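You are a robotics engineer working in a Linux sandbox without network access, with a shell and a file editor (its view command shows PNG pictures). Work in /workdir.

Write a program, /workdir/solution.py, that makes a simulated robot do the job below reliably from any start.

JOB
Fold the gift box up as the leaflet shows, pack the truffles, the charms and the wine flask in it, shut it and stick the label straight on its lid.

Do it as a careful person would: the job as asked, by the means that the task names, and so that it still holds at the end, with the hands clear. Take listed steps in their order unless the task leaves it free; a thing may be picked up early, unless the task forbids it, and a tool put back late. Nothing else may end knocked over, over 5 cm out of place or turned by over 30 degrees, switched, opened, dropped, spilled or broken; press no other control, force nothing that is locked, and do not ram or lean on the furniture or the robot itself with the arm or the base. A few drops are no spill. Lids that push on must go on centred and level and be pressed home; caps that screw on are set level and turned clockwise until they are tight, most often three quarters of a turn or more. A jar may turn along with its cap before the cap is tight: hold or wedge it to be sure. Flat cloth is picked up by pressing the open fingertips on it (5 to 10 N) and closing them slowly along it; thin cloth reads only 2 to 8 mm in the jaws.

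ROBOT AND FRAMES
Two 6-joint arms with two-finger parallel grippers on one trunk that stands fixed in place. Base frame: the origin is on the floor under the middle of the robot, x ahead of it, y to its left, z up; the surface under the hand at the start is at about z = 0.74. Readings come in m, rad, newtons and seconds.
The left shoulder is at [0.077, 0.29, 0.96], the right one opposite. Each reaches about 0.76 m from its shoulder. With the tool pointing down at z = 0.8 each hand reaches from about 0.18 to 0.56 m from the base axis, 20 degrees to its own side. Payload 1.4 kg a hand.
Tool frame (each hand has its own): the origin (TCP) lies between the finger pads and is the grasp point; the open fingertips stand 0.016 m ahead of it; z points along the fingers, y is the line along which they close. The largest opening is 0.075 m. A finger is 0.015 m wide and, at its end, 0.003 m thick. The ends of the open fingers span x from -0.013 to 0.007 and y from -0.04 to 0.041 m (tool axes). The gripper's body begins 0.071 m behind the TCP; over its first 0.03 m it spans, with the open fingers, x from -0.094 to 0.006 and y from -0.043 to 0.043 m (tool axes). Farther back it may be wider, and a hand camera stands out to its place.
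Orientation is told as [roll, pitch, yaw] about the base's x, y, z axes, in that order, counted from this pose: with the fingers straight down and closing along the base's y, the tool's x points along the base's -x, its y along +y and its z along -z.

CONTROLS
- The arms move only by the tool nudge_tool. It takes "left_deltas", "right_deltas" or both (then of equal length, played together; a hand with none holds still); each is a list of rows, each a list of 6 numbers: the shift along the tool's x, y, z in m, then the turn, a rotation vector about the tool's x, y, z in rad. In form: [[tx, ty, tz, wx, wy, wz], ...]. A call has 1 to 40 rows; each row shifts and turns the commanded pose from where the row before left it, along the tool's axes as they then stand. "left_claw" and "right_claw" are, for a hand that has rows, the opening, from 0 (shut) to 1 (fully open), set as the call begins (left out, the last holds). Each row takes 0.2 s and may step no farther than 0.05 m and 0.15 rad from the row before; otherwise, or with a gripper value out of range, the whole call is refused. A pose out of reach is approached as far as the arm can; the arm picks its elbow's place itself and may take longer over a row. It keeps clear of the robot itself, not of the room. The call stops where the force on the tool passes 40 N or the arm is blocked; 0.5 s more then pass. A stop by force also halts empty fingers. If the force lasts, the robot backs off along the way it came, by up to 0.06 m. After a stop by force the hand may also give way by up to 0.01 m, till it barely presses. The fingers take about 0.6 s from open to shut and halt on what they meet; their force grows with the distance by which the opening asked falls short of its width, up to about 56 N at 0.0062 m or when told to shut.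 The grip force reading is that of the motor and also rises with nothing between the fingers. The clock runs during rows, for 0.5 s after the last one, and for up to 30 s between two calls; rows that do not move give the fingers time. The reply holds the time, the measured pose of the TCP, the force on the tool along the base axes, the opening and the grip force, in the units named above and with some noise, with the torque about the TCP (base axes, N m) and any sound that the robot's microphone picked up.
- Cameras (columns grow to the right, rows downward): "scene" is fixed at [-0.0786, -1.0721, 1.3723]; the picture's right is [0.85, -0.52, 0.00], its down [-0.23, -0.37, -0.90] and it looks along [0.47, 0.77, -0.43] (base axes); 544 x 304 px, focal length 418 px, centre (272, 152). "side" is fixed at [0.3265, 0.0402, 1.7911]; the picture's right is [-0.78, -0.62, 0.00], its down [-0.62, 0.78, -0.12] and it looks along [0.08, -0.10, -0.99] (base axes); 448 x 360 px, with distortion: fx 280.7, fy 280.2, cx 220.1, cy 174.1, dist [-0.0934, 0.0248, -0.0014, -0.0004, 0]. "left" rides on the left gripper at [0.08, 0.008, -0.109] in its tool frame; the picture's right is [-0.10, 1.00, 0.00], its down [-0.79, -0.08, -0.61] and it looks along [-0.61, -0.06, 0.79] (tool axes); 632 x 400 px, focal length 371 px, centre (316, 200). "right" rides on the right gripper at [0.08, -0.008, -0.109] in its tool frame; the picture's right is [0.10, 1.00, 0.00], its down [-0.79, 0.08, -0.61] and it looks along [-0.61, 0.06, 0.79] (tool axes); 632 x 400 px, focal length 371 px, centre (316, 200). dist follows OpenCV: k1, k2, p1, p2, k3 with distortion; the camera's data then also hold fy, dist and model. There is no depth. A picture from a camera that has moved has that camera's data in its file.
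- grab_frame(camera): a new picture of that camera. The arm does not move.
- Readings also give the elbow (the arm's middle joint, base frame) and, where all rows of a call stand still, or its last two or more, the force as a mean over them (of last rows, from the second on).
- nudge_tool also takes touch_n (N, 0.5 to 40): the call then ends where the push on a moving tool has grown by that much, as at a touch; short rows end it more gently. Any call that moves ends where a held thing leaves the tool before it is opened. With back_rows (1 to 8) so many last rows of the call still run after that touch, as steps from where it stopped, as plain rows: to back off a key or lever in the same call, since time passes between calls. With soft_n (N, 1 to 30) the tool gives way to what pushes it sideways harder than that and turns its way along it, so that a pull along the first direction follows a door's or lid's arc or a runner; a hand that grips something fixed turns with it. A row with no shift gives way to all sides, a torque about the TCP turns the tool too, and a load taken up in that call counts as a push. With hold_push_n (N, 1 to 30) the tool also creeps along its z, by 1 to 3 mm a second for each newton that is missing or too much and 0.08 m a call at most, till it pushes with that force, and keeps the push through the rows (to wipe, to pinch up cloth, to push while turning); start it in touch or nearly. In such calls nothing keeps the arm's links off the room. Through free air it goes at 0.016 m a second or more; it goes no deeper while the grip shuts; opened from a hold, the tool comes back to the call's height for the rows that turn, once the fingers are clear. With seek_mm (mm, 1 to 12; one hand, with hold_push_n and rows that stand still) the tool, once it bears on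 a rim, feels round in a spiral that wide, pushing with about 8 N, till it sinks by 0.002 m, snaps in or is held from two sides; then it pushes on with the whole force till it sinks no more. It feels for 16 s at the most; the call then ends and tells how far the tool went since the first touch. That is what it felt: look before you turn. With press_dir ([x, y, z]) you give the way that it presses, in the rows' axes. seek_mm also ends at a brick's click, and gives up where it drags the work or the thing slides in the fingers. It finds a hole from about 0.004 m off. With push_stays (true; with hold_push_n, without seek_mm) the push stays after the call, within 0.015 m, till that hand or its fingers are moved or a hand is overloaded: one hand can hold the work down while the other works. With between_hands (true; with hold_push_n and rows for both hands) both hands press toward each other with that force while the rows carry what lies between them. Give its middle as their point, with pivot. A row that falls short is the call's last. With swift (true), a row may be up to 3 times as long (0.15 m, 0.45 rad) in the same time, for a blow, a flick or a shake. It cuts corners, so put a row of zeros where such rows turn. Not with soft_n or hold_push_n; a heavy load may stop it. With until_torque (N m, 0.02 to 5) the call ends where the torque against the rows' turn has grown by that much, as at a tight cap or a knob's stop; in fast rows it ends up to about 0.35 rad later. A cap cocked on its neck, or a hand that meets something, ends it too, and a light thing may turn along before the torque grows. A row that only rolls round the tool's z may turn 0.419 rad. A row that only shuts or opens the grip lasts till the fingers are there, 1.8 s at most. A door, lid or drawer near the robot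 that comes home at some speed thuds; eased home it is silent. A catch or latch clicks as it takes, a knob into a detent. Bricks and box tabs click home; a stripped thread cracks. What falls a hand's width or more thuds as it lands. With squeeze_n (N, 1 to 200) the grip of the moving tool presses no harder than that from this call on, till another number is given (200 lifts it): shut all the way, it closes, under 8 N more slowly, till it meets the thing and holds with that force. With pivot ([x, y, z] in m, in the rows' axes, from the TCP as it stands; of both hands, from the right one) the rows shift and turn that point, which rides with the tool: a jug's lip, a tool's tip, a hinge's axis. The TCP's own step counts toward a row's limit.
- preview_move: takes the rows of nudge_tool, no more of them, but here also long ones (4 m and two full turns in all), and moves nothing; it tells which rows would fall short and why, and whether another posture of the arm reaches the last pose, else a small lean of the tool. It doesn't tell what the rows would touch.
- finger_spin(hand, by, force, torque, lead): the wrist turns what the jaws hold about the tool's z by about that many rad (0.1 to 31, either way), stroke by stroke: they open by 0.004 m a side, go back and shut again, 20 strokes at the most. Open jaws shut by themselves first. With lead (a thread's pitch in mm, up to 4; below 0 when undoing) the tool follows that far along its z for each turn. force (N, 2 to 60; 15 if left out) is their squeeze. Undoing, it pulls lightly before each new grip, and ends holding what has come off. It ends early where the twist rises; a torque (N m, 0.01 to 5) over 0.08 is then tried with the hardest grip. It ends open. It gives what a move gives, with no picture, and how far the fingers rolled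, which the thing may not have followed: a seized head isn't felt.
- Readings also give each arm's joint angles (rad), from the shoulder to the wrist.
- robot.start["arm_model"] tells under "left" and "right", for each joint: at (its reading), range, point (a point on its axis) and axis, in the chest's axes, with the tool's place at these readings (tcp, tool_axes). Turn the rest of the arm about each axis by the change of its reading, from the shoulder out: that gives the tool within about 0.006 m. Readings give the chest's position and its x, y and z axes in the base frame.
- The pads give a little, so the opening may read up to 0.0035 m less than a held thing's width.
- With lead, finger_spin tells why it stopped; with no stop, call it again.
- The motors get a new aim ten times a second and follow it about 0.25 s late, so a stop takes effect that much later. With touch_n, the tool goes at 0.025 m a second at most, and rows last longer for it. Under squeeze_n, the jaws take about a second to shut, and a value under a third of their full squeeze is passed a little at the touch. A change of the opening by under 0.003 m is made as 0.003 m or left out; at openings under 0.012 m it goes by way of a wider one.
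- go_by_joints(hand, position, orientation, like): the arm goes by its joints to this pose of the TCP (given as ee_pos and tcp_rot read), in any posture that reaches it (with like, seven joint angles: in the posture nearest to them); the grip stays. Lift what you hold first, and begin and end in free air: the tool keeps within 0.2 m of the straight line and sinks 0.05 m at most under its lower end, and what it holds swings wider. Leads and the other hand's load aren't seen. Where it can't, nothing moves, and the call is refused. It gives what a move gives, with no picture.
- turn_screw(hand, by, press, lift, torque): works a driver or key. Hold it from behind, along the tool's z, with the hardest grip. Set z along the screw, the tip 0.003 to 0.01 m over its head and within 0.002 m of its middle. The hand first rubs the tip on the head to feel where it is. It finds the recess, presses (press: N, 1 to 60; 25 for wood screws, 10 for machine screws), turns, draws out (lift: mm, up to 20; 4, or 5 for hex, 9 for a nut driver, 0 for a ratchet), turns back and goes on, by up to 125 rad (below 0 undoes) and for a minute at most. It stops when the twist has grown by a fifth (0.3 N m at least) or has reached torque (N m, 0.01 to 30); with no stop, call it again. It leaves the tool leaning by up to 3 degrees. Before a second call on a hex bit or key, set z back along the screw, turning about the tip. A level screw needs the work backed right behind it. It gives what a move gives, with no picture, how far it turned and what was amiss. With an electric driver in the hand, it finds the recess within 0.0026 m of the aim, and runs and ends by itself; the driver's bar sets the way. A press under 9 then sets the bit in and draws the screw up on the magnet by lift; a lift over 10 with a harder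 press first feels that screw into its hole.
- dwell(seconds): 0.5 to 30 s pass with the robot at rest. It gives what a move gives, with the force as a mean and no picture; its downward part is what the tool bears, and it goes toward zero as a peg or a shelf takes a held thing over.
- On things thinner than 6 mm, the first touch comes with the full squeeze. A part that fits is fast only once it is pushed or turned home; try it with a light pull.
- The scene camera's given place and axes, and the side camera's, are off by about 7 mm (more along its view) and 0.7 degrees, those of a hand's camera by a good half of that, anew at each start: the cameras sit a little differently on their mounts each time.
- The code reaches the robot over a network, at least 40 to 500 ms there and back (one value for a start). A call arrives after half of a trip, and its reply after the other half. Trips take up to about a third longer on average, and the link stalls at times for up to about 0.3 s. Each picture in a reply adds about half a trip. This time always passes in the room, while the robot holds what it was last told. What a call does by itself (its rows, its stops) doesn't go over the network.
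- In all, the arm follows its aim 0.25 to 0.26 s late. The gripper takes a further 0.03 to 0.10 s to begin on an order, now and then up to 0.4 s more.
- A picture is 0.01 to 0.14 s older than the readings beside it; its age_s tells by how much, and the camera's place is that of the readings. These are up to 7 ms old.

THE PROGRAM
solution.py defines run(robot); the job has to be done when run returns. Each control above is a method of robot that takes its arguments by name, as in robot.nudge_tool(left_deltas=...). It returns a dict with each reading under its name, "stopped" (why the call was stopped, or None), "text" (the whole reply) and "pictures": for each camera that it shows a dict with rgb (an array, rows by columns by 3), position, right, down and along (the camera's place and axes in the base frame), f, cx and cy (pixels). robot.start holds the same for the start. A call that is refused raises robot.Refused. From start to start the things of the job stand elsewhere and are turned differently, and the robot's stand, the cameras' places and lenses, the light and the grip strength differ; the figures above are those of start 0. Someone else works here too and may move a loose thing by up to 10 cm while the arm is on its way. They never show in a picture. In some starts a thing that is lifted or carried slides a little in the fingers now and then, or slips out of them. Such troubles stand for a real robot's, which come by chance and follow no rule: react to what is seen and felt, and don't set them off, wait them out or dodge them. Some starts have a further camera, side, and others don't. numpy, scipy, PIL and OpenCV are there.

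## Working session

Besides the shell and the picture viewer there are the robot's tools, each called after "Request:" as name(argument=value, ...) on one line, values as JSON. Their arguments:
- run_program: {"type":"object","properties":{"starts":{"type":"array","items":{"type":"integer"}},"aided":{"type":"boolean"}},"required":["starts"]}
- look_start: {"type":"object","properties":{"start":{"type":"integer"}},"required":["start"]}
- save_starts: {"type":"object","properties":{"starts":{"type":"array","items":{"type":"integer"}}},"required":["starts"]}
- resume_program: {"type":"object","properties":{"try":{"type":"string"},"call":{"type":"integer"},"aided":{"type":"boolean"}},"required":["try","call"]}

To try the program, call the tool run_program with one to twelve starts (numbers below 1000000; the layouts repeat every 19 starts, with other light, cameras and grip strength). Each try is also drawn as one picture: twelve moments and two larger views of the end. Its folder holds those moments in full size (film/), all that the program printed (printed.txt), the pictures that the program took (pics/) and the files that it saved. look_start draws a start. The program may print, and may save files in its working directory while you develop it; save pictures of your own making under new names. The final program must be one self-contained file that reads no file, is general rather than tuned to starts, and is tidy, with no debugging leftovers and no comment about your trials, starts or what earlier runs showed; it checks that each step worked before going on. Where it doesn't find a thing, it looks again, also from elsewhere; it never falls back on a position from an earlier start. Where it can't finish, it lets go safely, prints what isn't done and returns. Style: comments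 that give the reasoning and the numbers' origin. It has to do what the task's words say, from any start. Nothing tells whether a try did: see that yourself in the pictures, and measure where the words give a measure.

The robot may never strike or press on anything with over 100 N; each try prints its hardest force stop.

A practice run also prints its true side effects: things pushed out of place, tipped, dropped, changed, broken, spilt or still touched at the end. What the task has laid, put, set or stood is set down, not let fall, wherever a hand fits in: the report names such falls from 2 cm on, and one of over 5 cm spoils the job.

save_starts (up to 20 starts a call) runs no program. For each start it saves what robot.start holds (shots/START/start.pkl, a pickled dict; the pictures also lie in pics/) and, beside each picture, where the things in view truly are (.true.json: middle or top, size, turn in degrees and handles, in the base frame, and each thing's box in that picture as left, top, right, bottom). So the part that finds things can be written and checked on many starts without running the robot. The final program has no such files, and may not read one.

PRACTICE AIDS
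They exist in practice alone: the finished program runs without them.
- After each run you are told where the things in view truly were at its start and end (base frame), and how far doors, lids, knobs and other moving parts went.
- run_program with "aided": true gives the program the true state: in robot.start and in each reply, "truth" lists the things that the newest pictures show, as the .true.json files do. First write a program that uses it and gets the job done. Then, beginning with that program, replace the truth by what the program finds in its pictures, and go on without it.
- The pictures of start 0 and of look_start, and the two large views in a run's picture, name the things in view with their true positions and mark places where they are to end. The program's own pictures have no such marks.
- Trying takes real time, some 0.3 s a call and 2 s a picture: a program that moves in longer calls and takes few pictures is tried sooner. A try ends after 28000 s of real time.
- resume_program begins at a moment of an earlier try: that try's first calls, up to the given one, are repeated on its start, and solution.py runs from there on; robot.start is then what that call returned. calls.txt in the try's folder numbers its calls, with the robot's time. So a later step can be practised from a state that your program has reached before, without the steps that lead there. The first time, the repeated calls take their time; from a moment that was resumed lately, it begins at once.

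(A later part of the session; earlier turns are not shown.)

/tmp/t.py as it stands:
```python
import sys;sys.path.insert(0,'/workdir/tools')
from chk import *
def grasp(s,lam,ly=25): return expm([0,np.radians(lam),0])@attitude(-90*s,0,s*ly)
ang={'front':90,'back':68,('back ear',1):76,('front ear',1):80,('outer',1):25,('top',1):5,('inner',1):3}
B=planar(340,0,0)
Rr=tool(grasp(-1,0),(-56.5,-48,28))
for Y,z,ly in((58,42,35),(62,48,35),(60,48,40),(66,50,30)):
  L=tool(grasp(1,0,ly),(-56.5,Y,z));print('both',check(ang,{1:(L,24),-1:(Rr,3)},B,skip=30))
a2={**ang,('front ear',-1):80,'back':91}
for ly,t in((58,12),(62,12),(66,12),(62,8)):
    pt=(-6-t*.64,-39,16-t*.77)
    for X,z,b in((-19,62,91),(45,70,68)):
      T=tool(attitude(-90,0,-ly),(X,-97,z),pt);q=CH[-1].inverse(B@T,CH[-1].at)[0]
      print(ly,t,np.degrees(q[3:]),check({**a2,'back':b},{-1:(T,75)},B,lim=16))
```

```bash
cd /workdir; cat src/a_geom.py src/b_arm.py
```

```text
import cv2
import numpy as np
from scipy.ndimage import map_coordinates
from scipy.optimize import least_squares
from scipy.spatial.transform import Rotation

# Lengths are in mm and angles in degrees, unless a name says otherwise.
# The "box frame" has its origin under the middle of the box's floor, X toward
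# the lid (away from the robot), Y to the left and Z up from the table.
LEFT, RIGHT = 1, -1
NAME = {LEFT: "left", RIGHT: "right"}
TABLE_Z = 740.0
FINGERS_DOWN = np.diag([-1.0, 1.0, -1.0])
TIP = np.array([0.0, 0.0, 16.0])        # end of the shut fingers, tool frame
OPENING = 75.0


# ---------------------------------------------------------------- rigid motions

def expm(rotvec):
    return cv2.Rodrigues(np.asarray(rotvec, float))[0]


def logm(R):
    return Rotation.from_matrix(R).as_rotvec()


def pose(R=None, p=(0, 0, 0)):
    T = np.eye(4)
    if R is not None:
        T[:3, :3] = R
    T[:3, 3] = p
    return T


def inv(T):
    return pose(T[:3, :3].T, -T[:3, :3].T @ T[:3, 3])


def apply(T, points):
    return np.asarray(points, float) @ T[:3, :3].T + T[:3, 3]


def turn_z(angle):
    return expm([0, 0, np.radians(angle)])


def planar(x, y, yaw, z=TABLE_Z):
    return pose(turn_z(yaw), (x, y, z))


def yaw_of(T):
    return np.degrees(np.arctan2(T[1, 0], T[0, 0]))


def cosd(a):
    return np.cos(np.radians(a))


def sind(a):
    return np.sin(np.radians(a))


def attitude(yaw, lean_x=0.0, lean_y=0.0):
    """Fingers down and turned by yaw; then the wrist leans toward +X and +Y."""
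    return expm(np.radians([-lean_y, lean_x, 0])) @ turn_z(yaw) @ FINGERS_DOWN


class Chain:
    """One arm's kinematics, from the model that the robot gives at the start."""
    JOINTS = [0, 1, 3, 4, 5, 6]         # the third of the seven readings is a dummy

    def __init__(self, model, chest):
        self.at = np.array(model["at"])[self.JOINTS]
        self.range = np.array(model["range"])[self.JOINTS]
        self.points = apply(chest, 1e3 * np.array(model["point"])[self.JOINTS])
        axes = np.array(model["axis"])[self.JOINTS] @ chest[:3, :3].T
        self.axes = axes / np.linalg.norm(axes, axis=1)[:, None]
        R = Rotation.from_matrix(np.array(model["tool_axes"]).T).as_matrix()
        self.tool = chest @ pose(R, 1e3 * np.array(model["tcp"]))

    def forward(self, q):
        """The tool's pose, the Jacobian and a point on each joint's axis."""
        T, axes, points = np.eye(4), [], []
        for axis, point, angle in zip(self.axes, self.points, q - self.at):
            axes.append(T[:3, :3] @ axis)
            points.append(apply(T, point))
            R = expm(axis * angle)
            T = T @ pose(R, point - R @ point)
        T, axes, points = T @ self.tool, np.array(axes), np.array(points)
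        return T, np.vstack([np.cross(axes, T[:3, 3] - points).T, axes.T]), points

    def inverse(self, goal, q):
        """Joint angles for a pose, searched from q, and what is left over in mm."""
        scale = np.array([1, 1, 1, 300, 300, 300.0])
        for _ in range(40):
            T, J, _ = self.forward(q)
            e = scale * np.r_[goal[:3, 3] - T[:3, 3], logm(goal[:3, :3] @ T[:3, :3].T)]
            if np.abs(e).max() < 0.01:
                break
            J = J * scale[:, None]
            step = np.linalg.solve(J.T @ J + 10 * np.eye(6), J.T @ e)
            q = np.clip(q + step * min(1, 0.4 / np.abs(step).max()), *self.range.T)
        return q, np.linalg.norm(e)


# ---------------------------------------------------------------- the box blank

def _both(half):
    return half + [(x, -y) for x, y in half[::-1]]


def _make_panels():
    """name: (parent, point on the crease, axis that folds it up, flat outline)."""
    panels = {
        "floor": (None, None, None, _both([(-56.5, 93.4), (56.5, 93.4)])),
        "front": ("floor", (-56.5, 0), (0, 1), _both([(-127.5, 90), (-56.5, 90)])),
        "back": ("floor", (56.5, 0), (0, -1), _both([(56.5, 90), (127.5, 90)])),
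        "lid": ("back", (127.5, 0), (0, -1), _both([(127.5, 82), (237, 82)])),
        "tuck": ("lid", (237, 0), (0, -1),
                 _both([(237, 77), (278, 77), (289, 74), (297, 66), (300, 55)])),
    }
    ear = [(60, 90), (60, 140.5), (110, 140.5), (123.5, 117), (125.5, 90)]
    wing = [(129, 82), (130.5, 92), (135, 103), (142, 114), (151, 125), (162, 135),
            (175, 144), (208, 144), (230, 82)]
    for s in (LEFT, RIGHT):
        for name, parent, y, outline in (
                ("front ear", "front", 90, [(-x, y) for x, y in ear]),
                ("back ear", "back", 90, ear),
                ("wing", "lid", 82, wing),
                ("outer", "floor", 93.4, [(-58, 93.4), (-58, 164.4), (58, 164.4), (58, 93.4)]),
                ("top", ("outer", s), 164.4, [(-56, 164.4), (-55, 171.2), (55, 171.2), (56, 164.4)]),
                ("inner", ("top", s), 171.2,
                 [(-55, 171.2), (-51.5, 239.5), (51.5, 239.5), (55, 171.2)])):
            panels[name, s] = (parent, (0, s * y), (s, 0), [(u, s * v) for u, v in outline])
    return panels


PANELS = _make_panels()


def panel_poses(angles):
    """For each panel, the motion from its flat place to its folded one."""
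    poses = {}
    for name, (parent, point, axis, _) in PANELS.items():
        if parent is None:
            poses[name] = np.eye(4)
            continue
        R = expm(np.radians(angles.get(name, 0.0)) * np.array([*axis, 0.0]))
        p = np.array([*point, 1.0])
        poses[name] = poses[parent] @ pose(R, p - R @ p)
    return poses


def lowest(R, width=0.0):
    """The corner of the fingertips (11 mm wide, 3 mm thick) that touches down first."""
    corners = np.array([(x, g * (width / 2 + 2.5), 16) for x in (-6, 5.5) for g in (-1, 1)])
    heights = corners @ R[2]
    return corners[heights < heights.min() + 0.3].mean(0)


# ---------------------------------------------------------------- moving the arms

# Joint stiffness in N mm/rad: the motors' gains (from the lag of the readings
# under load), less a quarter for the links' own flex.
STIFFNESS = 0.75e3 * np.array([300, 330, 400, 17, 14, 10.0])


class Way:
    """A waypoint: the tool's point `point` is at p, and exerts `force` (N) there.

    `step` is the travel per row of 0.2 s on the way to it, `rest` the rows spent there.
    """

    def __init__(self, R, p, point=TIP, force=(0, 0, 0), step=40.0, rest=0):
        self.R, self.p = R, np.array(p, float)
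        self.point, self.force = np.array(point, float), np.array(force, float)
        self.step, self.rest = step, rest

    def pose(self):
        return pose(self.R, self.p - self.R @ self.point)

    def within(self, frame):
        R = frame[:3, :3]
        return Way(R @ self.R, apply(frame, self.p), self.point, R @ self.force,
                   self.step, self.rest)

    def rows_from(self, last):
        travel = np.linalg.norm(self.p - apply(last.pose(), self.point))
        turn = np.linalg.norm(logm(last.R.T @ self.R))
        load = np.linalg.norm(self.force - last.force)
        return max(1, int(np.ceil(max(travel / self.step, turn / 0.125, load / 8) - 1e-6)))

    def blend(self, last, t):
        start = apply(last.pose(), self.point)
        return Way(last.R @ expm(t * logm(last.R.T @ self.R)), start + t * (self.p - start),
                   self.point, last.force + t * (self.force - last.force))


class Arm:
    """One arm: what it was told, what it reads and where it truly is."""

    def __init__(self, side, reply):
        self.side, self.name = side, NAME[side]
        chest = pose(np.array(reply["chest axes"]).T, 1e3 * np.array(reply["chest position"]))
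        self.chain = Chain(reply["arm_model"][self.name], chest)
        self.offsets = np.zeros(6)      # true joint angles less the readings
        self.shift = np.zeros(3)        # what is left over near the present work
        self.mount = None               # the hand camera's pose in the tool frame
        self.update(reply)
        self.rebase()

    def update(self, reply):
        R = Rotation.from_euler("xyz", reply[self.name + "_tcp_rot"]).as_matrix()
        self.read = pose(R @ FINGERS_DOWN, 1e3 * np.array(reply[self.name + "_ee_pos"]))
        self.q = np.array(reply[self.name + "_joint angles"])[Chain.JOINTS]
        self.width = 1e3 * reply[self.name + "_width"]
        self.felt = np.array(reply[self.name + "_force"])

    def rebase(self):
        """After a stop the robot counts its rows from where the tool has got to."""
        self.told, self.q_told = self.read, self.q + self.offsets
        T = self.true()
        self.way = Way(T[:3, :3], apply(T, TIP))

    def true(self):
        T = self.chain.forward(self.q + self.offsets)[0]
        return pose(None, self.shift) @ T @ inv(self.chain.forward(self.q)[0]) @ self.read

    def command(self, way):
        """The pose to ask for: the soft joints must be aimed past a point to push on it."""
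        q, _ = self.chain.inverse(pose(None, -self.shift) @ way.pose(), self.q_told)
        self.q_told = q
        wrench = np.r_[way.force, np.cross(way.R @ way.point, way.force)]
        q = q + self.chain.forward(q)[1].T @ wrench / STIFFNESS
        return self.chain.forward(q - self.offsets)[0]


class Rig:
    """Plays lists of waypoints on one arm or both."""

    def __init__(self, robot):
        self.robot = robot
        self.arm = {s: Arm(s, robot.start) for s in NAME}

    def call(self, tool, **arguments):
        reply = getattr(self.robot, tool)(**arguments)
        for arm in self.arm.values():
            arm.update(reply)
        return reply

    def play(self, paths, frame=np.eye(4), opening=None, **options):
        """Moves through paths = {side: [Way, ...]}; tells whether nothing stopped it.

        Two paths run in step, waypoint by waypoint. `opening` = {side: mm} is set first.
        """
        poses = {s: [self.arm[s].told] for s in paths}
        for k in range(max(map(len, paths.values()))):
            ways = {s: path[k].within(frame) if k < len(path) else self.arm[s].way
                    for s, path in paths.items()}
            n = max(way.rows_from(self.arm[s].way) for s, way in ways.items())
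            rest = max(path[k].rest for path in paths.values() if k < len(path))
            for s, way in ways.items():
                arm = self.arm[s]
                poses[s] += [arm.command(way.blend(arm.way, (i + 1) / n)) for i in range(n)]
                poses[s] += [poses[s][-1]] * rest
                arm.way = way
        rows = self._rows(poses)
        for s, width in (opening or {}).items():
            options[NAME[s] + "_claw"] = float(np.clip(width / OPENING, 0, 1))
        for first in range(0, len(rows[next(iter(paths))]), 40):
            deltas = {NAME[s] + "_deltas": rows[s][first:first + 40] for s in paths}
            reply = self.call("nudge_tool", **deltas, **options)
            short = [s for s in paths if NAME[s] + " hand out of reach" in reply["text"]]
            if reply["stopped"] or short:
                for s in paths:
                    if reply["stopped"] or s in short:
                        self.arm[s].rebase()
                    else:
                        self.arm[s].told = self._after(poses[s][0], rows[s][:first + 40])
                return False
        for s in paths:
            self.arm[s].told = poses[s][-1]
        return True

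    @staticmethod
    def _rows(poses):
        """Steps between successive poses, split where one is too long for a row."""
        rows = {s: [] for s in poses}
        for k in range(1, len(next(iter(poses.values())))):
            steps = {s: inv(p[k - 1]) @ p[k] for s, p in poses.items()}
            n = max(1 + int(max(np.linalg.norm(d[:3, 3]) / 49,
                                np.linalg.norm(logm(d[:3, :3])) / 0.148))
                    for d in steps.values())
            for s, d in steps.items():
                turn = logm(d[:3, :3]) / n
                rows[s] += [[*map(float, expm(-turn * i) @ d[:3, 3] / n / 1e3), *map(float, turn)]
                            for i in range(n)]
        return rows

    @staticmethod
    def _after(T, rows):
        for row in rows:
            T = T @ pose(expm(row[3:]), 1e3 * np.array(row[:3]))
        return T

    def move(self, side, ways, frame=np.eye(4), opening=None, **options):
        opening = None if opening is None else {side: opening}
        return self.play({side: ways}, frame, opening, **options)
```

```bash
cd /workdir; cat src/x_dev.py; cat dev/steps.py
```

```text
import pickle,sys
np.set_printoptions(precision=1,floatmode='fixed',suppress=True,linewidth=170)
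LOG=open('dbg.txt','w')
def dbg(*a): print(*a,file=LOG,flush=True)
SHORT={'front wall':('F','front'),'back wall':('B','back'),'lid':('L','lid'),'tuck flap':('T','tuck')}
for s_ in NAME:
    for n_,k_,p_ in(('front ear','fe','front ear'),('back ear','be','back ear'),('outer wall','o','outer'),('wall top','t','top'),('inner wall','i','inner'),('lid wing','w','wing')): SHORT[NAME[s_]+' '+n_]=(NAME[s_][0]+k_,(p_,s_))
def truth_text(tr):
    o=[]
    for t in tr or []:
        n=t['name'][9:]
        if n in SHORT and abs(t['now'])>1.9: o.append('%s=%.0f'%(SHORT[n][0],t['now']))
        if t['name']=='gift box': o.append('box(%.0f %.0f %.0f y%.0f t%.0f)'%(*np.array(t['centre'])*1e3,t['yaw']+90,t['tilt']))
    return ' '.join(sorted(o))
def truth_box(tr):
    T={t['name']:t for t in tr};b=T['gift box'];return planar(b['centre'][0]*1e3,b['centre'][1]*1e3,b['yaw']+90)
class Abort(Exception): pass
def run(robot):
    try: main(robot)
    except Abort: pass
class Dev(Rig):
    lax=False
    """truth-driven rig for experiments"""
    def __init__(s,robot,f=None,base=19):
        s.base=base
        s.robot=robot;s.truth=robot.start.get('truth');s.ang={}
        if f and f.startswith('cal'):
            st=pickle.load(open('/workdir/v/state%s.pkl'%f[3:],'rb'));r=dict(robot.start);r['arm_model']=st['model'];s.arm={k:Arm(k,r) for k in NAME}
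            for k,a in s.arm.items():
                a.offsets=st['off'][a.name];a.mount=pose(st['X'][a.name][:3,:3],st['X'][a.name][:3,3]*1e3);a.rebase();c=st['cmd'][a.name];a.told=pose(c[:3,:3],c[:3,3]*1e3)
        elif f: s.arm=pickle.load(open('/workdir/runs/%s.pkl'%f,'rb'));s.arm={k:s.unp(v) for k,v in s.arm.items()}
        s.B=truth_box(s.truth)
    def unp(s,d):
        a=Arm.__new__(Arm);a.__dict__.update(d);c=Chain.__new__(Chain);c.__dict__.update(d['chain']);a.chain=c;w=Way.__new__(Way);w.__dict__.update(d['way']);a.way=w;return a
    def save(s,name):
        pickle.dump({k:dict(a.__dict__,chain=a.chain.__dict__,way=a.way.__dict__) for k,a in s.arm.items()},open(name+'.pkl','wb'));dbg('SAVED',name,'call',s.base+s.robot._n-1)
    def call(s,tool,**k):
        r=Rig.call(s,tool,**k) if tool!='grab_frame' else s.robot.grab_frame(**k)
        s.truth=r.get('truth') or s.truth;s.reply=r
        for t in s.truth:
            if t['name'][9:] in SHORT: s.ang[SHORT[t['name'][9:]][0]]=t['now']
        ex=[l for l in r['text'].split('\n') if not l.startswith(('left_','right_','chest','time_s','left joints','right joints','stops so far'))]
        if ex and tool!='grab_frame': dbg('   !!',' '.join(ex)[:230])
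        return r
    def snap(s,c='scene'): return s.call('grab_frame',camera=c)['pictures'][c]
    def rebox(s): s.B=truth_box(s.truth)
    def tip(s,k,pt=None): return apply(inv(s.B)@s.arm[k].true(),s.arm[k].way.point if pt is None else pt)
    def go(s,tag,k,ways,opening=None,**o):
        P=k if isinstance(k,dict) else {k:ways if isinstance(ways,list) else [ways]}
        ok=s.play(P,s.B,opening if isinstance(opening,dict) or opening is None else {k:opening},**o)
        if not ok and 'held thing' in str(s.reply['stopped']): ok=s.play({h:p[-1:] for h,p in P.items()},s.B,**o)
        if tag is not None: dbg(tag,*['%s %s F%s w%.0f'%('LR'[h<0],s.tip(h),(s.B[:3,:3].T@s.arm[h].felt).round().astype(int),s.arm[h].width) for h in P],truth_text(s.truth))
        if not ok and not s.lax: dbg('ABORT');s.snap();raise Abort
        return ok
    def touch(s,k,R,xy,z0=0,pt=TIP,F=10):
        """press on a known height and correct the arm's z; k may be a dict side->(R,xy,pt)"""
        D=k if isinstance(k,dict) else {k:(R,xy,pt)}
        for i in range(3):
            s.go(None,{k:[Way(R,(*xy,z0+4),pt,step=12),Way(R,(*xy,z0),pt,(0,0,-F),step=4,rest=2)] for k,(R,xy,pt) in D.items()},None);ok=True
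            for k in D:
                a=s.arm[k];T=a.true();low=min(apply(T,(x,g*(a.width/2+y),16))[2] for x in(-6,5.5) for g in(-1,1) for y in(0,2.5))-TABLE_Z
                dz=z0-low-.13*max(a.felt[2],0)
                if a.felt[2]<4: dz+=1;ok=False
                a.shift[2]+=dz;dbg('  touch',k,'dz %.1f Fz %.1f'%(dz,a.felt[2]))
            if ok: break
GY=62

def lift_front(g,s,N=9,F=21):
    H=attitude(s*50,11,-s*37);hc=lowest(H);hp=(-3,s*12,1.5);w=40;pad=(0,-s*w/2,16);Y=s*48
    R=attitude(-90*s,-4,0)
    g.go('',{-s:[Way(H,(0,-s*70,120),hc),Way(H,(*hp[:2],20),hc)],s:[Way(R,(-136,Y+s*80,150),pad),Way(R,(-136,Y,20),pad)]},None,opening={-s:0,s:w})
    g.touch(-s,H,hp[:2],1.5,hc);g.rebox()
    g.go(None,{s:[Way(R,(-135,Y,15),pad)],-s:[Way(H,hp,hc,force=(0,0,-F))]},None)
    g.touch(s,R,(-135,Y),0,pad,7)
    g.go('sl',s,[Way(R,(-135,Y,0),pad,(0,0,-4)),Way(R,(-125,Y,0),pad,(3,0,-4),step=4,rest=1)])
    g.go('in',{s:[Way(R,(-127.5,Y,0),pad,(N*k,0,-3)) for k in(.5,.67,.84,1)],-s:[Way(H,hp,hc,force=(-.65*N*k,0,-F)) for k in(.4,.6,.8,1)]},None)
    def at(th,z,lean,N,up=0): return Way(attitude(-90*s,-lean,0),(-56.5-71*cosd(th)+(71*sind(th)-z)*np.tan(np.radians(lean)),Y,z),pad,(N,0,up))
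    g.go('up',s,[at(th,71*sind(th),4+th/3,N,min(th/4,2)) for th in(3,6,9,12,15,18,21,24,27)])
    g.go('back',{s:[at(27,33,15,4),at(24,32,16,0),Way(attitude(-90*s,-17,0),(-134,Y,25),pad),Way(attitude(-90*s,-17,0),(-134,Y,4),pad,step=9)],-s:[Way(H,hp,hc,force=(-k,0,-17)) for k in(3,0,0,0)]},None)
    g.touch(s,attitude(-90*s,-17,0),(-133,Y),0,pad,6)
    g.go('in2',{s:[at(4,1,17,k) for k in(1,3,5,6)],-s:[Way(H,hp,hc,force=(-k,0,-17)) for k in(1,2,3,4)]},None)
    g.go('up',s,[at(th,71*sind(th)-4,17,6,2) for th in(8,12,17,22,27)])
    g.go('up',{s:[at(th,71*sind(th)-d,18,n,1) for th,d,n in((33,4,5.5),(40,5,5),(47,8,4),(54,13,3.5),(62,22,3))],-s:[Way(H,hp,hc,force=(-k,0,-17)) for k in(4,3,3,2,2)]},None)
    G=grasp(s,-18);p=(-56.5-28*cosd(72),s*GY,28*sind(72))
    g.go('fork',{s:[Way(G,p,step=8,rest=1)],-s:[Way(H,hp,hc,force=(0,0,-12))]},None,opening={s:20})
    g.go('grip',s,[Way(G,p,rest=3)],opening=0)
    g.go('',-s,[Way(H,(10,-s*70,100),hc)])
    if g.ang['F']<50: raise Abort
def grasp(s,lam): return expm([0,np.radians(lam),0])@attitude(-90*s,0,s*30)
def carry(g,s,B):
    g.B=B
    def at(lam,z): return Way(grasp(s,lam),(-56.5+28*sind(lam),s*GY,z+28*cosd(lam)),step=15,rest=2)
    g.go('carry',s,[at(-15,3)]);g.go('down',s,[at(-5,0)]);g.snap();g.rebox()
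def flip(g,s,top=143,dw=6):
    H=attitude(s*90,20,-s*40);hc=lowest(H);hp=(112,-s*82,1.5);Y=s*GY
    g.go('',-s,[Way(H,(117,-s*130,90),hc),Way(H,(*hp[:2],15),hc)]);g.touch(-s,H,hp[:2],1.5,hc)
    g.go('hold',-s,[Way(H,hp,hc,(0,0,-19))])
    def at(th,Fr=0,Ft=0):
        lam=min(th/3-5,8);u=np.array([-cosd(th),0,sind(th)]);t=np.array([sind(th),0,cosd(th)])
        return Way(grasp(s,lam),np.array([56.5,Y,1])+113*u+27*np.array([sind(lam),0,cosd(lam)]),force=Ft*t-Fr*u,step=12)
    for ths in((5,10,15,20,25,30),(36,42,48,54,60,66),(72,78,84,90,96,102)): g.go('f%d'%ths[-1],s,[at(th,min(th/10,10),3) for th in ths])
    g.go('off',-s,[Way(H,(150,-s*140,70),hc)]);g.go('off',-s,[Way(attitude(s*45,-10,-s*20),(130,-s*270,190),hc)])
    for ths in((110,116,122),(128,134,top)): g.go('f%d'%ths[-1],s,[at(th,10 if th<120 else 7,3) for th in ths])
    g.call("dwell",seconds=dw)
    g.snap()
    for ths in((130,120,110,100,90),(80,70,60,50,40,30,20,10,0)): g.go('b%d'%ths[-1],s,[at(th,3 if th>60 else 0,-1) for th in ths])
    g.snap()
def over_front(g,s,Y=48):
    def at(lam,F=0): return Way(grasp(s,lam),(-56.5+28*sind(lam),s*Y,1+28*cosd(lam)),force=(0,0,-F),step=10)
    g.go('ov',s,[at(0,4),at(30,5),at(46,5)]);g.go('ov',s,[at(20,5),at(0,10)])
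def back_ear(g,h,top=138,locked=False):
    def at(ph,wall,yaw,lx,ly,gap=4,F=0,r=26):
        T=panel_poses({'back':87 if locked else wall,('back ear',h):ph})['back ear',h];return Way(attitude(h*yaw,lx,h*ly),apply(T,(56.5+r,h*128,-gap)),force=F*T[:3,2],step=8)
    w=at(0,55,10,0,49,16)
    g.go('',h,[Way(w.R,w.p+[0,h*70,70]),w],opening=0)
    for a in((0,70,10,0,49,4,1),(0,90,10,0,49,4,2),(30,90,25,-5,47,4,3),(60,90,42,-12,43,4,2),(90,90,55,-17,40,4,2),(115,88,60,-20,40,4,2),(top,84,60,-22,40,4,2)): g.go('be%d'%a[0] if a[0] in(90,top) else None,h,at(*a))
    g.call('dwell',seconds=4)
    w=at(90,85,55,-17,40,12);g.go('',h,[w,Way(w.R,w.p+[-10,h*70,70],step=20)]);g.snap()
def front_ear(g,h,top=144):
    def at(ph,yaw,lx,ly,gap=4,F=0):
        T=panel_poses({'front':90,('front ear',h):ph})['front ear',h];return Way(attitude(h*yaw,lx,h*ly),apply(T,(-56.5-42,h*126,-gap)),force=F*T[:3,2],step=8)
    w=at(0,-70,-10,25,15)
    g.go('',h,[Way(w.R,w.p+[0,h*50,90]),w],opening=0)
    for a in((0,-70,-10,25,4,2),(22,-65,-12,25,4,3),(45,-60,-14,25,4,3),(68,-55,-12,27,4,2),(90,-50,-10,30,4,2),(115,-50,-8,33,4,2),(top,-50,-8,38,4,2)): g.go('fe%d'%a[0] if a[0]==top else None,h,at(*a))
    g.call('dwell',seconds=4);w=at(85,-50,-10,30,12);g.go('',h,[at(110,-50,-8,33),w,Way(w.R,w.p+[0,h*50,80],step=20)]);g.snap()
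def hold(s,th=0,F=10,Y=62,side=0):
    lam=0;return Way(grasp(s,lam),(56.5-113*cosd(th),s*Y,28+113*sind(th)),force=(0,side,-F),step=15)

def side_raise(g,h,X=-15,top=78,second=False):
    s=-h;w=65;pad=(0,h*w/2,16)
    def at(th,r,ly,F=0): return Way(attitude(0,0,h*ly),(X,h*(93.4+r*cosd(th)+1.5*sind(th)),1.5+r*sind(th)-1.5*cosd(th)),pad,F*np.array([0,-h*sind(th),cosd(th)]),step=12)
    R=attitude(0,0,h*48);c=np.array([0,s*93,0]);Q=expm([np.radians(h*4.5),0,0]);up=hold(s,8,0).within(pose(Q,c-Q@c))
    low=[hold(s,2,0),hold(s,0,12)]
    if second: Q=expm([np.radians(h*5),0,0]);up=wall_hold(s,0,1).within(pose(Q,c-Q@c));low=[wall_hold(s,0),wall_hold(s,8)]
    g.go('tilt',{s:[up],h:[Way(R,(X,h*255,90),pad)]},None,opening={h:w})
    g.go('under',h,[Way(R,(X,h*253,10),pad),Way(R,(X,h*220,10),pad,step=8)])
    g.go('lower',{s:low,h:[at(7,125,48),at(12,122,48,.5)]},None)
    for a in((20,112,48,1),(30,102,48,2),(45,97,45,2),(60,95,38,2),(top,95,30,2)): g.go('o%d'%a[0],h,at(*a))
    g.call('dwell',seconds=3)
    g.go('out',h,[at(55,97,40),at(35,105,48),at(25,135,48),at(22,165,48),at(45,200,40)])
def hold2(h,F=8,dz=0): return Way(attitude(-90*h,0,h*28),(-56.5,h*56,45+dz),force=(0,0,-F),step=15)
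def handover(g,h):
    s=-h;w=hold2(h,0);up=-w.R[:,2]
    g.go('',h,[Way(w.R,w.p+[0,h*40,110]),Way(w.R,w.p+up*50),w],opening=26)
    g.go('grip',h,[Way(w.R,w.p,rest=3)],opening=0)
    a=hold(s,0,0);g.go('rel',s,[Way(a.R,a.p,rest=2)],opening=24);g.go('',s,[Way(a.R,a.p+[0,s*15,60]),Way(a.R,a.p+[0,s*100,90])])

def double(g,s,F=16):
    R=attitude(90*s,0,s*63);pt=(-13.7,s*39,6.8)
    def at(X,z,Y=97,f=(0,0,0),step=15,rest=0): return Way(R,(X,s*Y,z),pt,f,step,rest)
    g.go('',s,[at(20,190,150,step=40),at(58,190,112,step=40)],opening=75)
    g.go('in',s,[at(55,130,110),at(42,74,100)]);g.go('push',s,[at(0,72),at(-22,72,f=(-1.5,0,0),step=8)])
    g.go('land',s,[at(-22,62,f=(-2,0,-3),step=3),at(-22,62,f=(-4,0,-F),step=3,rest=2)])
def side_roll2(g,h,X=-36,lx=-7):
    def up(th,r,ly,F=0): return Way(attitude(0,lx,h*ly),(X,h*(93.4+r*cosd(th)+5*sind(th)),1.5+r*sind(th)-5*cosd(th)),force=F*np.array([0,-h*sind(th),cosd(th)]),step=12)
    g.go('',h,[up(45,200,40),up(20,170,40),up(22,128,40)],opening=0)
    g.go('o',h,[up(*a) for a in((45,126,40,1),(60,124,36,1.5),(75,122,28,1.5),(90,120,22,2))])
    w=75;tip=(0,-h*(w/2+1.5),16)
    def at(ps,r,ly,F=0,pt=tip):
        n=np.array([0,-h*sind(ps),cosd(ps)]);return Way(attitude(0,lx,h*ly),np.array([X,h*(90+r*cosd(ps)),72+r*sind(ps)])-3*n,pt,F*n,step=10)
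    a=at(100,50,20,2);g.go('sh',h,[Way(a.R,a.p+[0,h*2,0],tip)]);g.go('open',h,[Way(a.R,a.p,tip,rest=2)],opening=w)
    for a in((110,45,20,3),(130,42,18,3),(150,42,15,3),(170,42,12,3),(190,48,8,3),(210,54,4,3)): g.go('i%d'%a[0],h,at(*a))

def lock(g,h,X=-24):
    R=attitude(0,-7,0)
    for wd in(55,40,25): g.go('p%d'%wd,h,[Way(R,(X,h*(min(95-wd/2,90)),38),rest=1)],opening=wd)
    g.go('sq',h,[Way(R,(X,h*88,38),rest=3)],opening=0)
    g.go('sq',h,[Way(R,(X,h*90,38),rest=3)],opening=0,squeeze_n=18)
    g.go('dn',h,[Way(R,(X,h*90,10),force=(0,0,-20),step=4,rest=1)])
    g.go('hold',h,[wall_hold(h,0)],opening=0,squeeze_n=200)
def wall_hold(h,F=6,dz=0,X=-24): return Way(attitude(0,-7,0),(X,h*90,10+dz),force=(0,0,-F),step=15,rest=2)
def dhold(s,z,F,X=-22,fx=-4,Y=97,step=3): return Way(attitude(90*s,0,s*63),(X,s*Y,z),(-13.7,s*39,6.8),(fx,0,-F),step)
def seat(g,h):
    R=attitude(-90*h,-5,0)
    g.go('',h,[Way(R,(-5,h*87,100)),Way(R,(-5,h*87,80),rest=1)],opening=50)
    g.go('seat',h,[Way(R,(-5,h*87,75),force=(0,0,-14),step=3,rest=2)]);g.go('',h,[Way(R,(-5,h*87,110))])
LIDB=89
def wing_grip(s,ph,lam=50,back=0,F=0,u=192,v=120,lid=0):
    T=panel_poses({'back':LIDB,'lid':lid,('wing',s):ph})['wing',s];z=np.array([-cosd(lam),-s*sind(lam),0]);x=np.array([-sind(lam),s*cosd(lam),0])
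    return Way(T[:3,:3]@np.c_[x,np.cross(z,x),z],apply(T,np.array([u,s*v,1])-back*z),force=(0,0,-F),step=20)
def wing_at(h,ph,yaw,lx,ly,gap=4,F=0):
    T=panel_poses({'back':LIDB,('wing',h):ph})['wing',h];return Way(attitude(h*yaw,lx,h*ly),apply(T,(192,h*130,-gap)),force=F*T[:3,2],step=9)
WING=((0,10,0,45,4,1),(30,25,-7,43,4,3),(60,42,-15,40,4,3),(90,55,-24,36,4,3),(120,60,-32,34,4,3),(148,60,-38,34,4,3))
def tuck_at(h,t,lx,gap=4,F=0):
    T=panel_poses({'back':LIDB,'tuck':t})['tuck'];return Way(attitude(0,lx,h*20),apply(T,(237+46,h*20,-gap)),force=F*T[:3,2],step=9)
TUCK=((0,-12,6,1),(25,-15,5,4),(50,-18,4,4),(80,-22,3,4),(110,-28,4,4),(146,-35,5,4))
def unhold(g,h):
    w=wall_hold(h,0);g.go('op',h,[w],opening=26);g.go('',h,[Way(w.R,w.p+[0,0,90])])
def thing(g,n):
    for c in(None,'scene','left','right'):
        if c: g.snap(c)
        for t in g.truth:
            if t['name']==n: return t
def pack(g):
    h=1;top=3
    for n,H in(('truffles',17),('charms',16),('wine flask',20)):
      for k in range(3):
        t=thing(g,n);yaw=(t['yaw']-(90 if n=='wine flask' else 0))%180-90;box=g.B;g.B=planar(t['centre'][0]*1e3,t['centre'][1]*1e3,yaw)
        R=attitude(-90);via=Way(R,(-15,200,110)).within(inv(g.B)@box);g.go('',h,[via,Way(R,(0,0,110)),Way(R,(0,0,50),rest=1)],opening=72);g.snap('left')
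        g.go('at',h,[Way(R,(0,0,8),step=12,rest=1)]);g.go('grip',h,[Way(R,(0,0,8),rest=5)],opening=0,squeeze_n=30)
        g.go('lift',h,[Way(R,(0,0,20),step=6),Way(R,(0,0,105),step=25)]);g.B=box
        if g.arm[h].width<30: continue
        g.go('',h,[Way(R,(-15,200,105),step=30),Way(R,(0,60,105),step=30),Way(R,(2,14,100),step=30,rest=1),Way(R,(2,14,top+12),step=20)]);g.go('set',h,[Way(R,(2,14,top+3),force=(0,0,-4),step=4,rest=1)])
        g.go('op',h,[Way(R,(2,14,top+4),rest=2)],opening=57,squeeze_n=200);g.go('out',h,[Way(R,(2,14,100),step=20)]);top+=H;dbg(thing(g,n));break
def wing_hold(g,s,ph0,ph):
    w=wing_grip(s,ph0,back=60);g.go('',s,[Way(w.R,w.p+[0,s*10,30]),w,wing_grip(s,ph0)],opening=44)
    w=wing_grip(s,ph0);w.rest=3;g.go('grip',s,[w],opening=0);g.go('hold',s,[wing_grip(s,ph,F=6)])
def wing_leave(g,s,ph):
    w=wing_grip(s,ph);w.rest=2;g.go('',s,[wing_grip(s,ph)]);g.go('op',s,[w],opening=30);g.go('',s,[wing_grip(s,ph,back=70)])
def wing(g,h):
    w=wing_at(h,*WING[0][:4],16);g.go('',h,[Way(w.R,w.p+[-20,h*75,60]),Way(w.R,w.p+[0,h*45,35]),w],opening=0)
    for a in WING: g.go('w%d'%a[0],h,wing_at(h,*a))
    g.call('dwell',seconds=3);w=wing_at(h,85,55,-24,36,14);g.go('',h,[wing_at(h,*WING[4][:4]),w,Way(w.R,w.p+[-20,h*50,40],step=20)])
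def tuck(g,h):
    w=tuck_at(h,0,-12,16);g.go('',h,[Way(w.R,w.p+[-40,h*90,30]),Way(w.R,w.p+[0,h*20,32]),w],opening=0)
    for a in TUCK: g.go('t%d'%a[0],h,tuck_at(h,*a))
    g.call('dwell',seconds=3);w=tuck_at(h,70,-22,20);g.go('',h,[tuck_at(h,*TUCK[4][:2]),w])
def park(g,s): g.go('',s,Way(attitude(-s*45,0,s*15),(-30,s*230,170)))

def lid_back(g,h,top=-66):
    def at(a,gap=4,F=0):
        T=panel_poses({'back':83,'lid':a})['lid'];return Way(attitude(0,-32,h*22),apply(T,(205,h*45,3+gap)),force=-F*T[:3,2],step=12)
    g.go('',{h:[Way(at(0).R,(-10,h*110,160)),at(0,20)],-h:[wall_hold(-h,14)]},None,opening={h:0})
    for a in(-20,-45,top): g.go('lid%d'%a,h,[at(a,4,3.5)])
    g.call('dwell',seconds=2);g.go('off',h,[at(-25),at(-10,20),Way(at(0).R,(-10,h*110,160))])
def seat(g,h,F=18):
    R=attitude(-55*h,-8,h*10);lo=lowest(R)
    g.go('',h,[Way(R,(-12,h*87,100),lo),Way(R,(-12,h*87,82),lo,rest=1)],opening=0)
    g.go('seat',h,[Way(R,(-12,h*87,75),lo,force=(0,0,-F),step=3,rest=3)]);g.go('',h,[Way(R,(-12,h*87,110),lo)])
def wing_at(h,ph,yaw,lx,ly,gap=4,F=0):
    T=panel_poses({'back':LIDB,'lid':8*cosd(ph)*F/3,('wing',h):ph})['wing',h];return Way(attitude(h*yaw,lx,h*ly),apply(T,(188,h*130,-gap)),force=F*T[:3,2],step=9)
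def hold3(h,F=8,dz=0): return Way(attitude(-90*h,0,h*38),(-57,h*42,48+dz),force=(0,0,-F),step=15)
def take_front(g,h,F=14):
    w=hold3(h,0);up=-w.R[:,2]
    g.go('',h,[Way(w.R,w.p+up*70+[-10,h*20,30]),Way(w.R,w.p+up*50),w],opening=30)
    g.go('grip',h,[Way(w.R,w.p,rest=3)],opening=0);g.go('hold',h,[hold3(h,F)])
def leave_front(g,h):
    w=hold3(h,0);up=-w.R[:,2];g.go('op',h,[w,Way(w.R,w.p,rest=1)]);g.go('',h,[Way(w.R,w.p,rest=1),Way(w.R,w.p+up*55,step=15),Way(w.R,w.p+up*90+[-20,h*50,20])],opening=26)
def tuck_grip(h,lid,t,back=0,F=0,r=30):
    T=panel_poses({'back':LIDB,'lid':lid,'tuck':t})['tuck'];z=np.array([-1,0,0.]);x=np.array([0,h,0.]);n=panel_poses({'back':LIDB,'lid':lid})['lid'][:3,2]
    return Way(T[:3,:3]@np.c_[x,np.cross(z,x),z],apply(T,(237+r+back,h*38,1.5)),force=-F*n,step=12)
def tuck2(g,h,lid=-76,t=124):
    w=tuck_grip(h,0,14,45);g.go('',h,[Way(w.R,w.p+[-40,h*90,0]),w,tuck_grip(h,-3,17)],opening=50)
    w=tuck_grip(h,-3,17);w.rest=3;g.go('grip',h,[w],opening=0)
    for k in(.25,.5,.75,1): g.go('t',h,[tuck_grip(h,lid*k,17+(t-17)*k,F=4.5)])
    g.call('dwell',seconds=2);g.snap()
    w=tuck_grip(h,-42,66);g.go('rel',h,[w]);w.rest=2;g.go('op',h,[w],opening=40);w=tuck_grip(h,-42,66,50);g.go('',h,[w,Way(w.R,w.p+[-60,h*80,0])])
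```

```bash
cd /workdir; cat dev/g6.py dev/g7.py; cat tools/chk.py; cat v/t.py; cat tools/mk.sh tools/last.sh; ls runs | tail -20
```

```text
def main(robot):
    g=Dev(robot,'cal7');s=-1;h=1
    lift_front(g,s);carry(g,s,planar(295,0,0));g.save('s2');flip(g,s);g.rebox();g.go('hold',s,hold(s));g.save('s3')
    back_ear(g,1);g.rebox();front_ear(g,1);g.rebox();g.save('s4')
    side_raise(g,h)
    g.B=planar(340,30,0);g.go('carry',s,[hold(s,1,0),hold(s,0,8)]);g.snap();g.rebox();g.save('s5')
    handover(g,h);g.go('',h,hold2(h));g.snap();g.rebox()
    front_ear(g,s);g.rebox();g.save('s6');double(g,s);g.snap();g.save('s7')
    w=hold2(h,0);g.go('rel',h,[Way(w.R,w.p,rest=2)],opening=26);g.go('',h,[Way(w.R,w.p-60*w.R[:,2]),Way(w.R,w.p+[0,90,130])]);g.snap();g.rebox();g.save('s8')
    side_roll2(g,h)
def main(robot):
    g=Dev(robot,'060_start7/s14',199);s=-1;h=1
    g.go('',s,[Way(attitude(90,0,-30),(-5,-170,170))]);L=-29
    w=wing_grip(s,0,65,back=60,lid=L);g.go('',s,[Way(w.R,w.p+[0,s*10,30]),w,wing_grip(s,0,65,lid=L)],opening=44)
    w=wing_grip(s,0,65,lid=L);w.rest=3;g.go('grip',s,[w],opening=0);g.B=planar(325,30,0);g.go('carry',s,[wing_grip(s,0,65,lid=L+3)]);g.go('hold',s,[wing_grip(s,0,65,F=6,lid=L+6)]);g.snap();g.rebox()
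    pack(g);g.go('',h,[Way(attitude(-60),(-20,170,160))]);g.go('fwd',s,[wing_grip(s,0,65,F=7)]);g.snap();g.rebox();g.save('s15')
    wing(g,1);g.snap();g.rebox();g.save('s16')
    wing_hold(g,1,80,55);w=wing_grip(s,0,65);w.rest=2;g.go('op',s,[w],opening=30);g.go('',s,[wing_grip(s,0,65,back=60)]);g.rebox();wing(g,-1);g.snap();g.rebox();g.save('s17');tuck(g,-1);g.snap();g.rebox();g.save('s18')
import sys,pickle;sys.path.insert(0,'/workdir/src')
from a_geom import *
from scipy.spatial import ConvexHull,cKDTree
np.set_printoptions(precision=1,floatmode='fixed',suppress=True,linewidth=170)
_m=pickle.load(open('/workdir/v/state7.pkl','rb'))['model'];CH={s:Chain(_m[NAME[s]],pose(None,(0,0,960))) for s in(1,-1)}
def hullpts(V,step=4):
    V=np.array(V,float);H=ConvexHull(V);o=[]
    for t in V[H.simplices]:
        n=int(max(np.linalg.norm(t-np.roll(t,1,0),axis=1))/step)+1
        o+=[t[0]+(t[1]-t[0])*i/n+(t[2]-t[0])*j/n for i in range(n+1) for j in range(n+1-i)]
    o=np.array(o);return o[np.unique((o/step*1.5).round(),axis=0,return_index=True)[1]]
def boxp(x,y,z): return [(a,b,c) for a in x for b in y for c in z]
SEC=[(16,-6,3),(0,-19,6),(-10,-28,11),(-21,-37,17),(-41,-63,25),(-54,-92,25)]
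FING=np.vstack([hullpts([(x,y,z) for z,xs,t in SEC[i:i+2] for x in(xs,5.5) for y in(0,t if x>0 or z>-5 else t*.6)],2.5) for i in range(5)])
BODY=np.vstack([hullpts(boxp((-92,6),(-50,50),(-55,-80)),5),hullpts(boxp((-94,6),(-43,43),(-71,-101)),5),
  hullpts([(-44+30*cosd(a),30*sind(a),z) for a in range(0,360,30) for z in(-80,-200)],6),hullpts(boxp((64,96),(-24,24),(-93,-127)),5),hullpts(boxp((0,70),(-15,15),(-105,-125)),6)])
def handpts(w): return np.vstack([FING+[0,w/2,0],(FING+[0,w/2,0])*[1,-1,1],BODY])
def armpts(s,T,B):
    q,e=CH[s].inverse(B@T,CH[s].at);P=apply(inv(B),CH[s].forward(q)[2]);return q,e,np.vstack([np.linspace(P[2],P[3],14),np.linspace(P[3],apply(T,(-44,0,-170)),5)])
_t=np.linspace(0,1,8)[:,None];_G=np.arange(56)//8;_X=[60,0,-18,10,33,63,7,56,-104,-42,-42,-52,92,-126,45,42,35,34,20,69,9]
def ctl(s,T):
    """spheres of the controller's self-collision model, T in base frame"""
    x=_X;q,e=CH[s].inverse(T,CH[s].at);_,J,P=CH[s].forward(q);A=J[3:].T;c=apply(T,(-44,0,-170));u=P[4]-apply(T,(-44,0,-166));u/=np.linalg.norm(u);f=P[3]-P[2];f/=np.linalg.norm(f);n=np.cross(f,A[3]);n*=np.sign(n[2])
    S=[(P[2]+n*x[0],P[3]+n*x[1]-f*x[2]),(P[3]-A[3]*x[3],P[3]+A[3]*x[3]),(P[3]+u*x[4],c+u*x[5]),(c-u*x[6],c+u*x[7]),(c,apply(T,(-44,0,x[8]))),(apply(T,(x[9],0,x[11])),apply(T,(x[10],0,x[11]))),(apply(T,(x[12],0,x[13])),)*2]
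    return np.vstack([a+(b-a)*_t for a,b in S]),np.repeat(x[14:21],8),e,np.degrees(np.minimum(q-CH[s].range[:,0],CH[s].range[:,1]-q))
def ctld(a,b): return (np.linalg.norm(a[0][:,None]-b[0],axis=2)-a[1][:,None]-b[1]+np.where((_G[:,None]>=5)&(_G>=5),1e3,0)).min()
def shelf(W): return np.hypot(np.maximum(W[:,0]-120,0),np.maximum(W[:,2]-870,0)).min()-48
def pdist(name,T,P):
    L=apply(inv(T),P);O=np.array(PANELS[name][3],float);A=O[None];D=np.roll(O,-1,0)[None]-A;R=L[:,None,:2]-A
    t=np.clip((R*D).sum(2)/(D*D).sum(2),0,1);d=np.linalg.norm(R-t[...,None]*D,axis=2).min(1)
    c=D[...,0]*R[...,1]-D[...,1]*R[...,0];ins=(c>=0).all(1)|(c<=0).all(1)
    return np.hypot(np.where(ins,0,d),L[:,2]-1)
_pp=panel_poses
def panel_poses(a): return {k:a.get('root',np.eye(4))@v for k,v in _pp(a).items()}
def flipT(th):
    R=expm([0,np.radians(th),0]);p=np.array([56.5,0,1]);return pose(R,p-R@p)
def nm(n): return n if isinstance(n,str) else n[0].replace(' ear','E')+'LR'[n[1]<0]
def tool(R,p,pt=TIP): return pose(R,p)@pose(None,-np.array(pt,float))
def check(ang,hands,B=None,lim=12,skip=18):
    """hands={s:(T,width)}; prints near things. points within `skip` of the tip plane are reported separately"""
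    B=planar(340,0,0) if B is None else B;PP=panel_poses(ang);o=[];C={}
    for s,(T,w) in hands.items():
        H=handpts(w);P=apply(T,H);far=H[:,2]<16-skip;q,e,A=armpts(s,T,B);C[s]=(P,A);r=[]
        mg=np.degrees(np.minimum(q-CH[s].range[:,0],CH[s].range[:,1]-q))
        if e>1 or mg.min()<6: r.append('REACH e%.0f j%d:%.0f'%(e,mg.argmin()+1,mg.min()))
        if P[far,2].min()<lim-4: r.append('table:%.0f'%P[far,2].min())
        sh=shelf(apply(B,P))
        if sh<10: r.append('shelf:%.0f'%sh)
        for n in PANELS:
            d=pdist(n,PP[n],P);da=pdist(n,PP[n],A).min()-38;k=np.where(far,d,99).argmin()
            if d[k]<lim: r.append('%s:%.0f@%d,%d,%d'%(nm(n),d[k],*H[k]))
            elif d.min()<lim/2: r.append('(%s:%.0f)'%(nm(n),d.min()))
            if da<lim: r.append('%s:arm%.0f'%(nm(n),da))
        o.append('LR'[s<0]+' '+' '.join(r))
    if len(C)==2:
        d=cKDTree(C[1][0]).query(C[-1][0])[0].min();d=min(d,cKDTree(C[1][1]).query(C[-1][1])[0].min()-76,*[cKDTree(C[s][0]).query(C[-s][1])[0].min()-38 for s in C]);o.append('hands:%.0f ctl:%.0f'%(d,ctld(*[ctl(s,B@hands[s][0]) for s in C])))
    return ' | '.join(o)
def draw(scenes,out='/workdir/v/a.png',views=((0,0),(90,0),(0,90)),sc=.62,cols=None):
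    rows=[]
    for ang,hands in scenes:
        ims=[];PP=panel_poses(ang)
        for az,el in views:
            V=np.array([[sind(az),-cosd(az),0],[-cosd(az)*sind(el),-sind(az)*sind(el),-cosd(el)]]);im=np.full((250,330,3),255,'u1');c=np.array([165,125+95*cosd(el)])
            f=lambda P:(np.asarray(P)@V.T*sc+c).astype('i4')
            for s,(T,w) in hands.items():
                for u in f(apply(T,handpts(w))[::2]):
                    if 0<=u[0]<330 and 0<=u[1]<250: im[u[1],u[0]]=(200,80,0) if s>0 else(0,150,0)
            for n in PANELS: cv2.polylines(im,[f(apply(PP[n],[(*p,1) for p in PANELS[n][3]]))],True,(0,0,220),1,cv2.LINE_AA)
            ims.append(im)
        rows.append(np.hstack(ims))
    cv2.imwrite(out,np.vstack(rows))
import sys;sys.path.insert(0,'/workdir/tools')
from chk import *
exec(open('/workdir/src/b_arm.py').read());exec(open('/workdir/dev/steps.py').read())
base={'front':89,'back':89}
for s in(1,-1): base.update({('front ear',s):90,('back ear',s):90,('outer',s):90,('top',s):90,('inner',s):90})
for B in(planar(310,30,0),planar(310,-100,0)):
  print()
  for a in WING[::5]: print('wr',a[0],check({**base,('wing',-1):a[0]},{-1:(wing_at(-1,*a).pose(),0),1:(wall_hold(1).pose(),8)},B,4))
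  for a in WING[::5]: print('wl',a[0],check({**base,('wing',1):a[0],('wing',-1):83},{1:(wing_at(1,*a).pose(),0),-1:(hold3(-1).pose(),2)},B,4))
  for l,t,b in((0,14,45),(-3,17,0),(-19,44,0),(-38,70,0),(-76,124,0),(-42,66,50)): print('t',l,t,check({**base,('wing',-1):82,('wing',1):82,'tuck':t,'lid':l},{1:(tuck_grip(1,l,t,b).pose(),2),-1:(hold3(-1).pose(),2)},B,4))
#!/bin/sh
# mk.sh experiment.py  -> solution.py
cd /workdir; cat src/a_geom.py src/b_arm.py src/x_dev.py "$@" > solution.py; python3 -m py_compile solution.py
#!/bin/sh
cd /workdir; d=$(ls -d runs/*|tail -1); echo $d; cut -c1-${1:-200} $d/dbg.txt; ls $d/pics 2>/dev/null | grep png | tr '\n' ' '; grep -v '^truly' $d/printed.txt 2>/dev/null | tail -5
042_start7
043_start7
044_start7
045_start7
046_start7
047_start7
048_start7
049_start7
050_start7
051_start7
052_start7
053_start7
054_start7
055_start7
056_start7
057_start7
058_start7
059_start7
060_start7
061_start7
```

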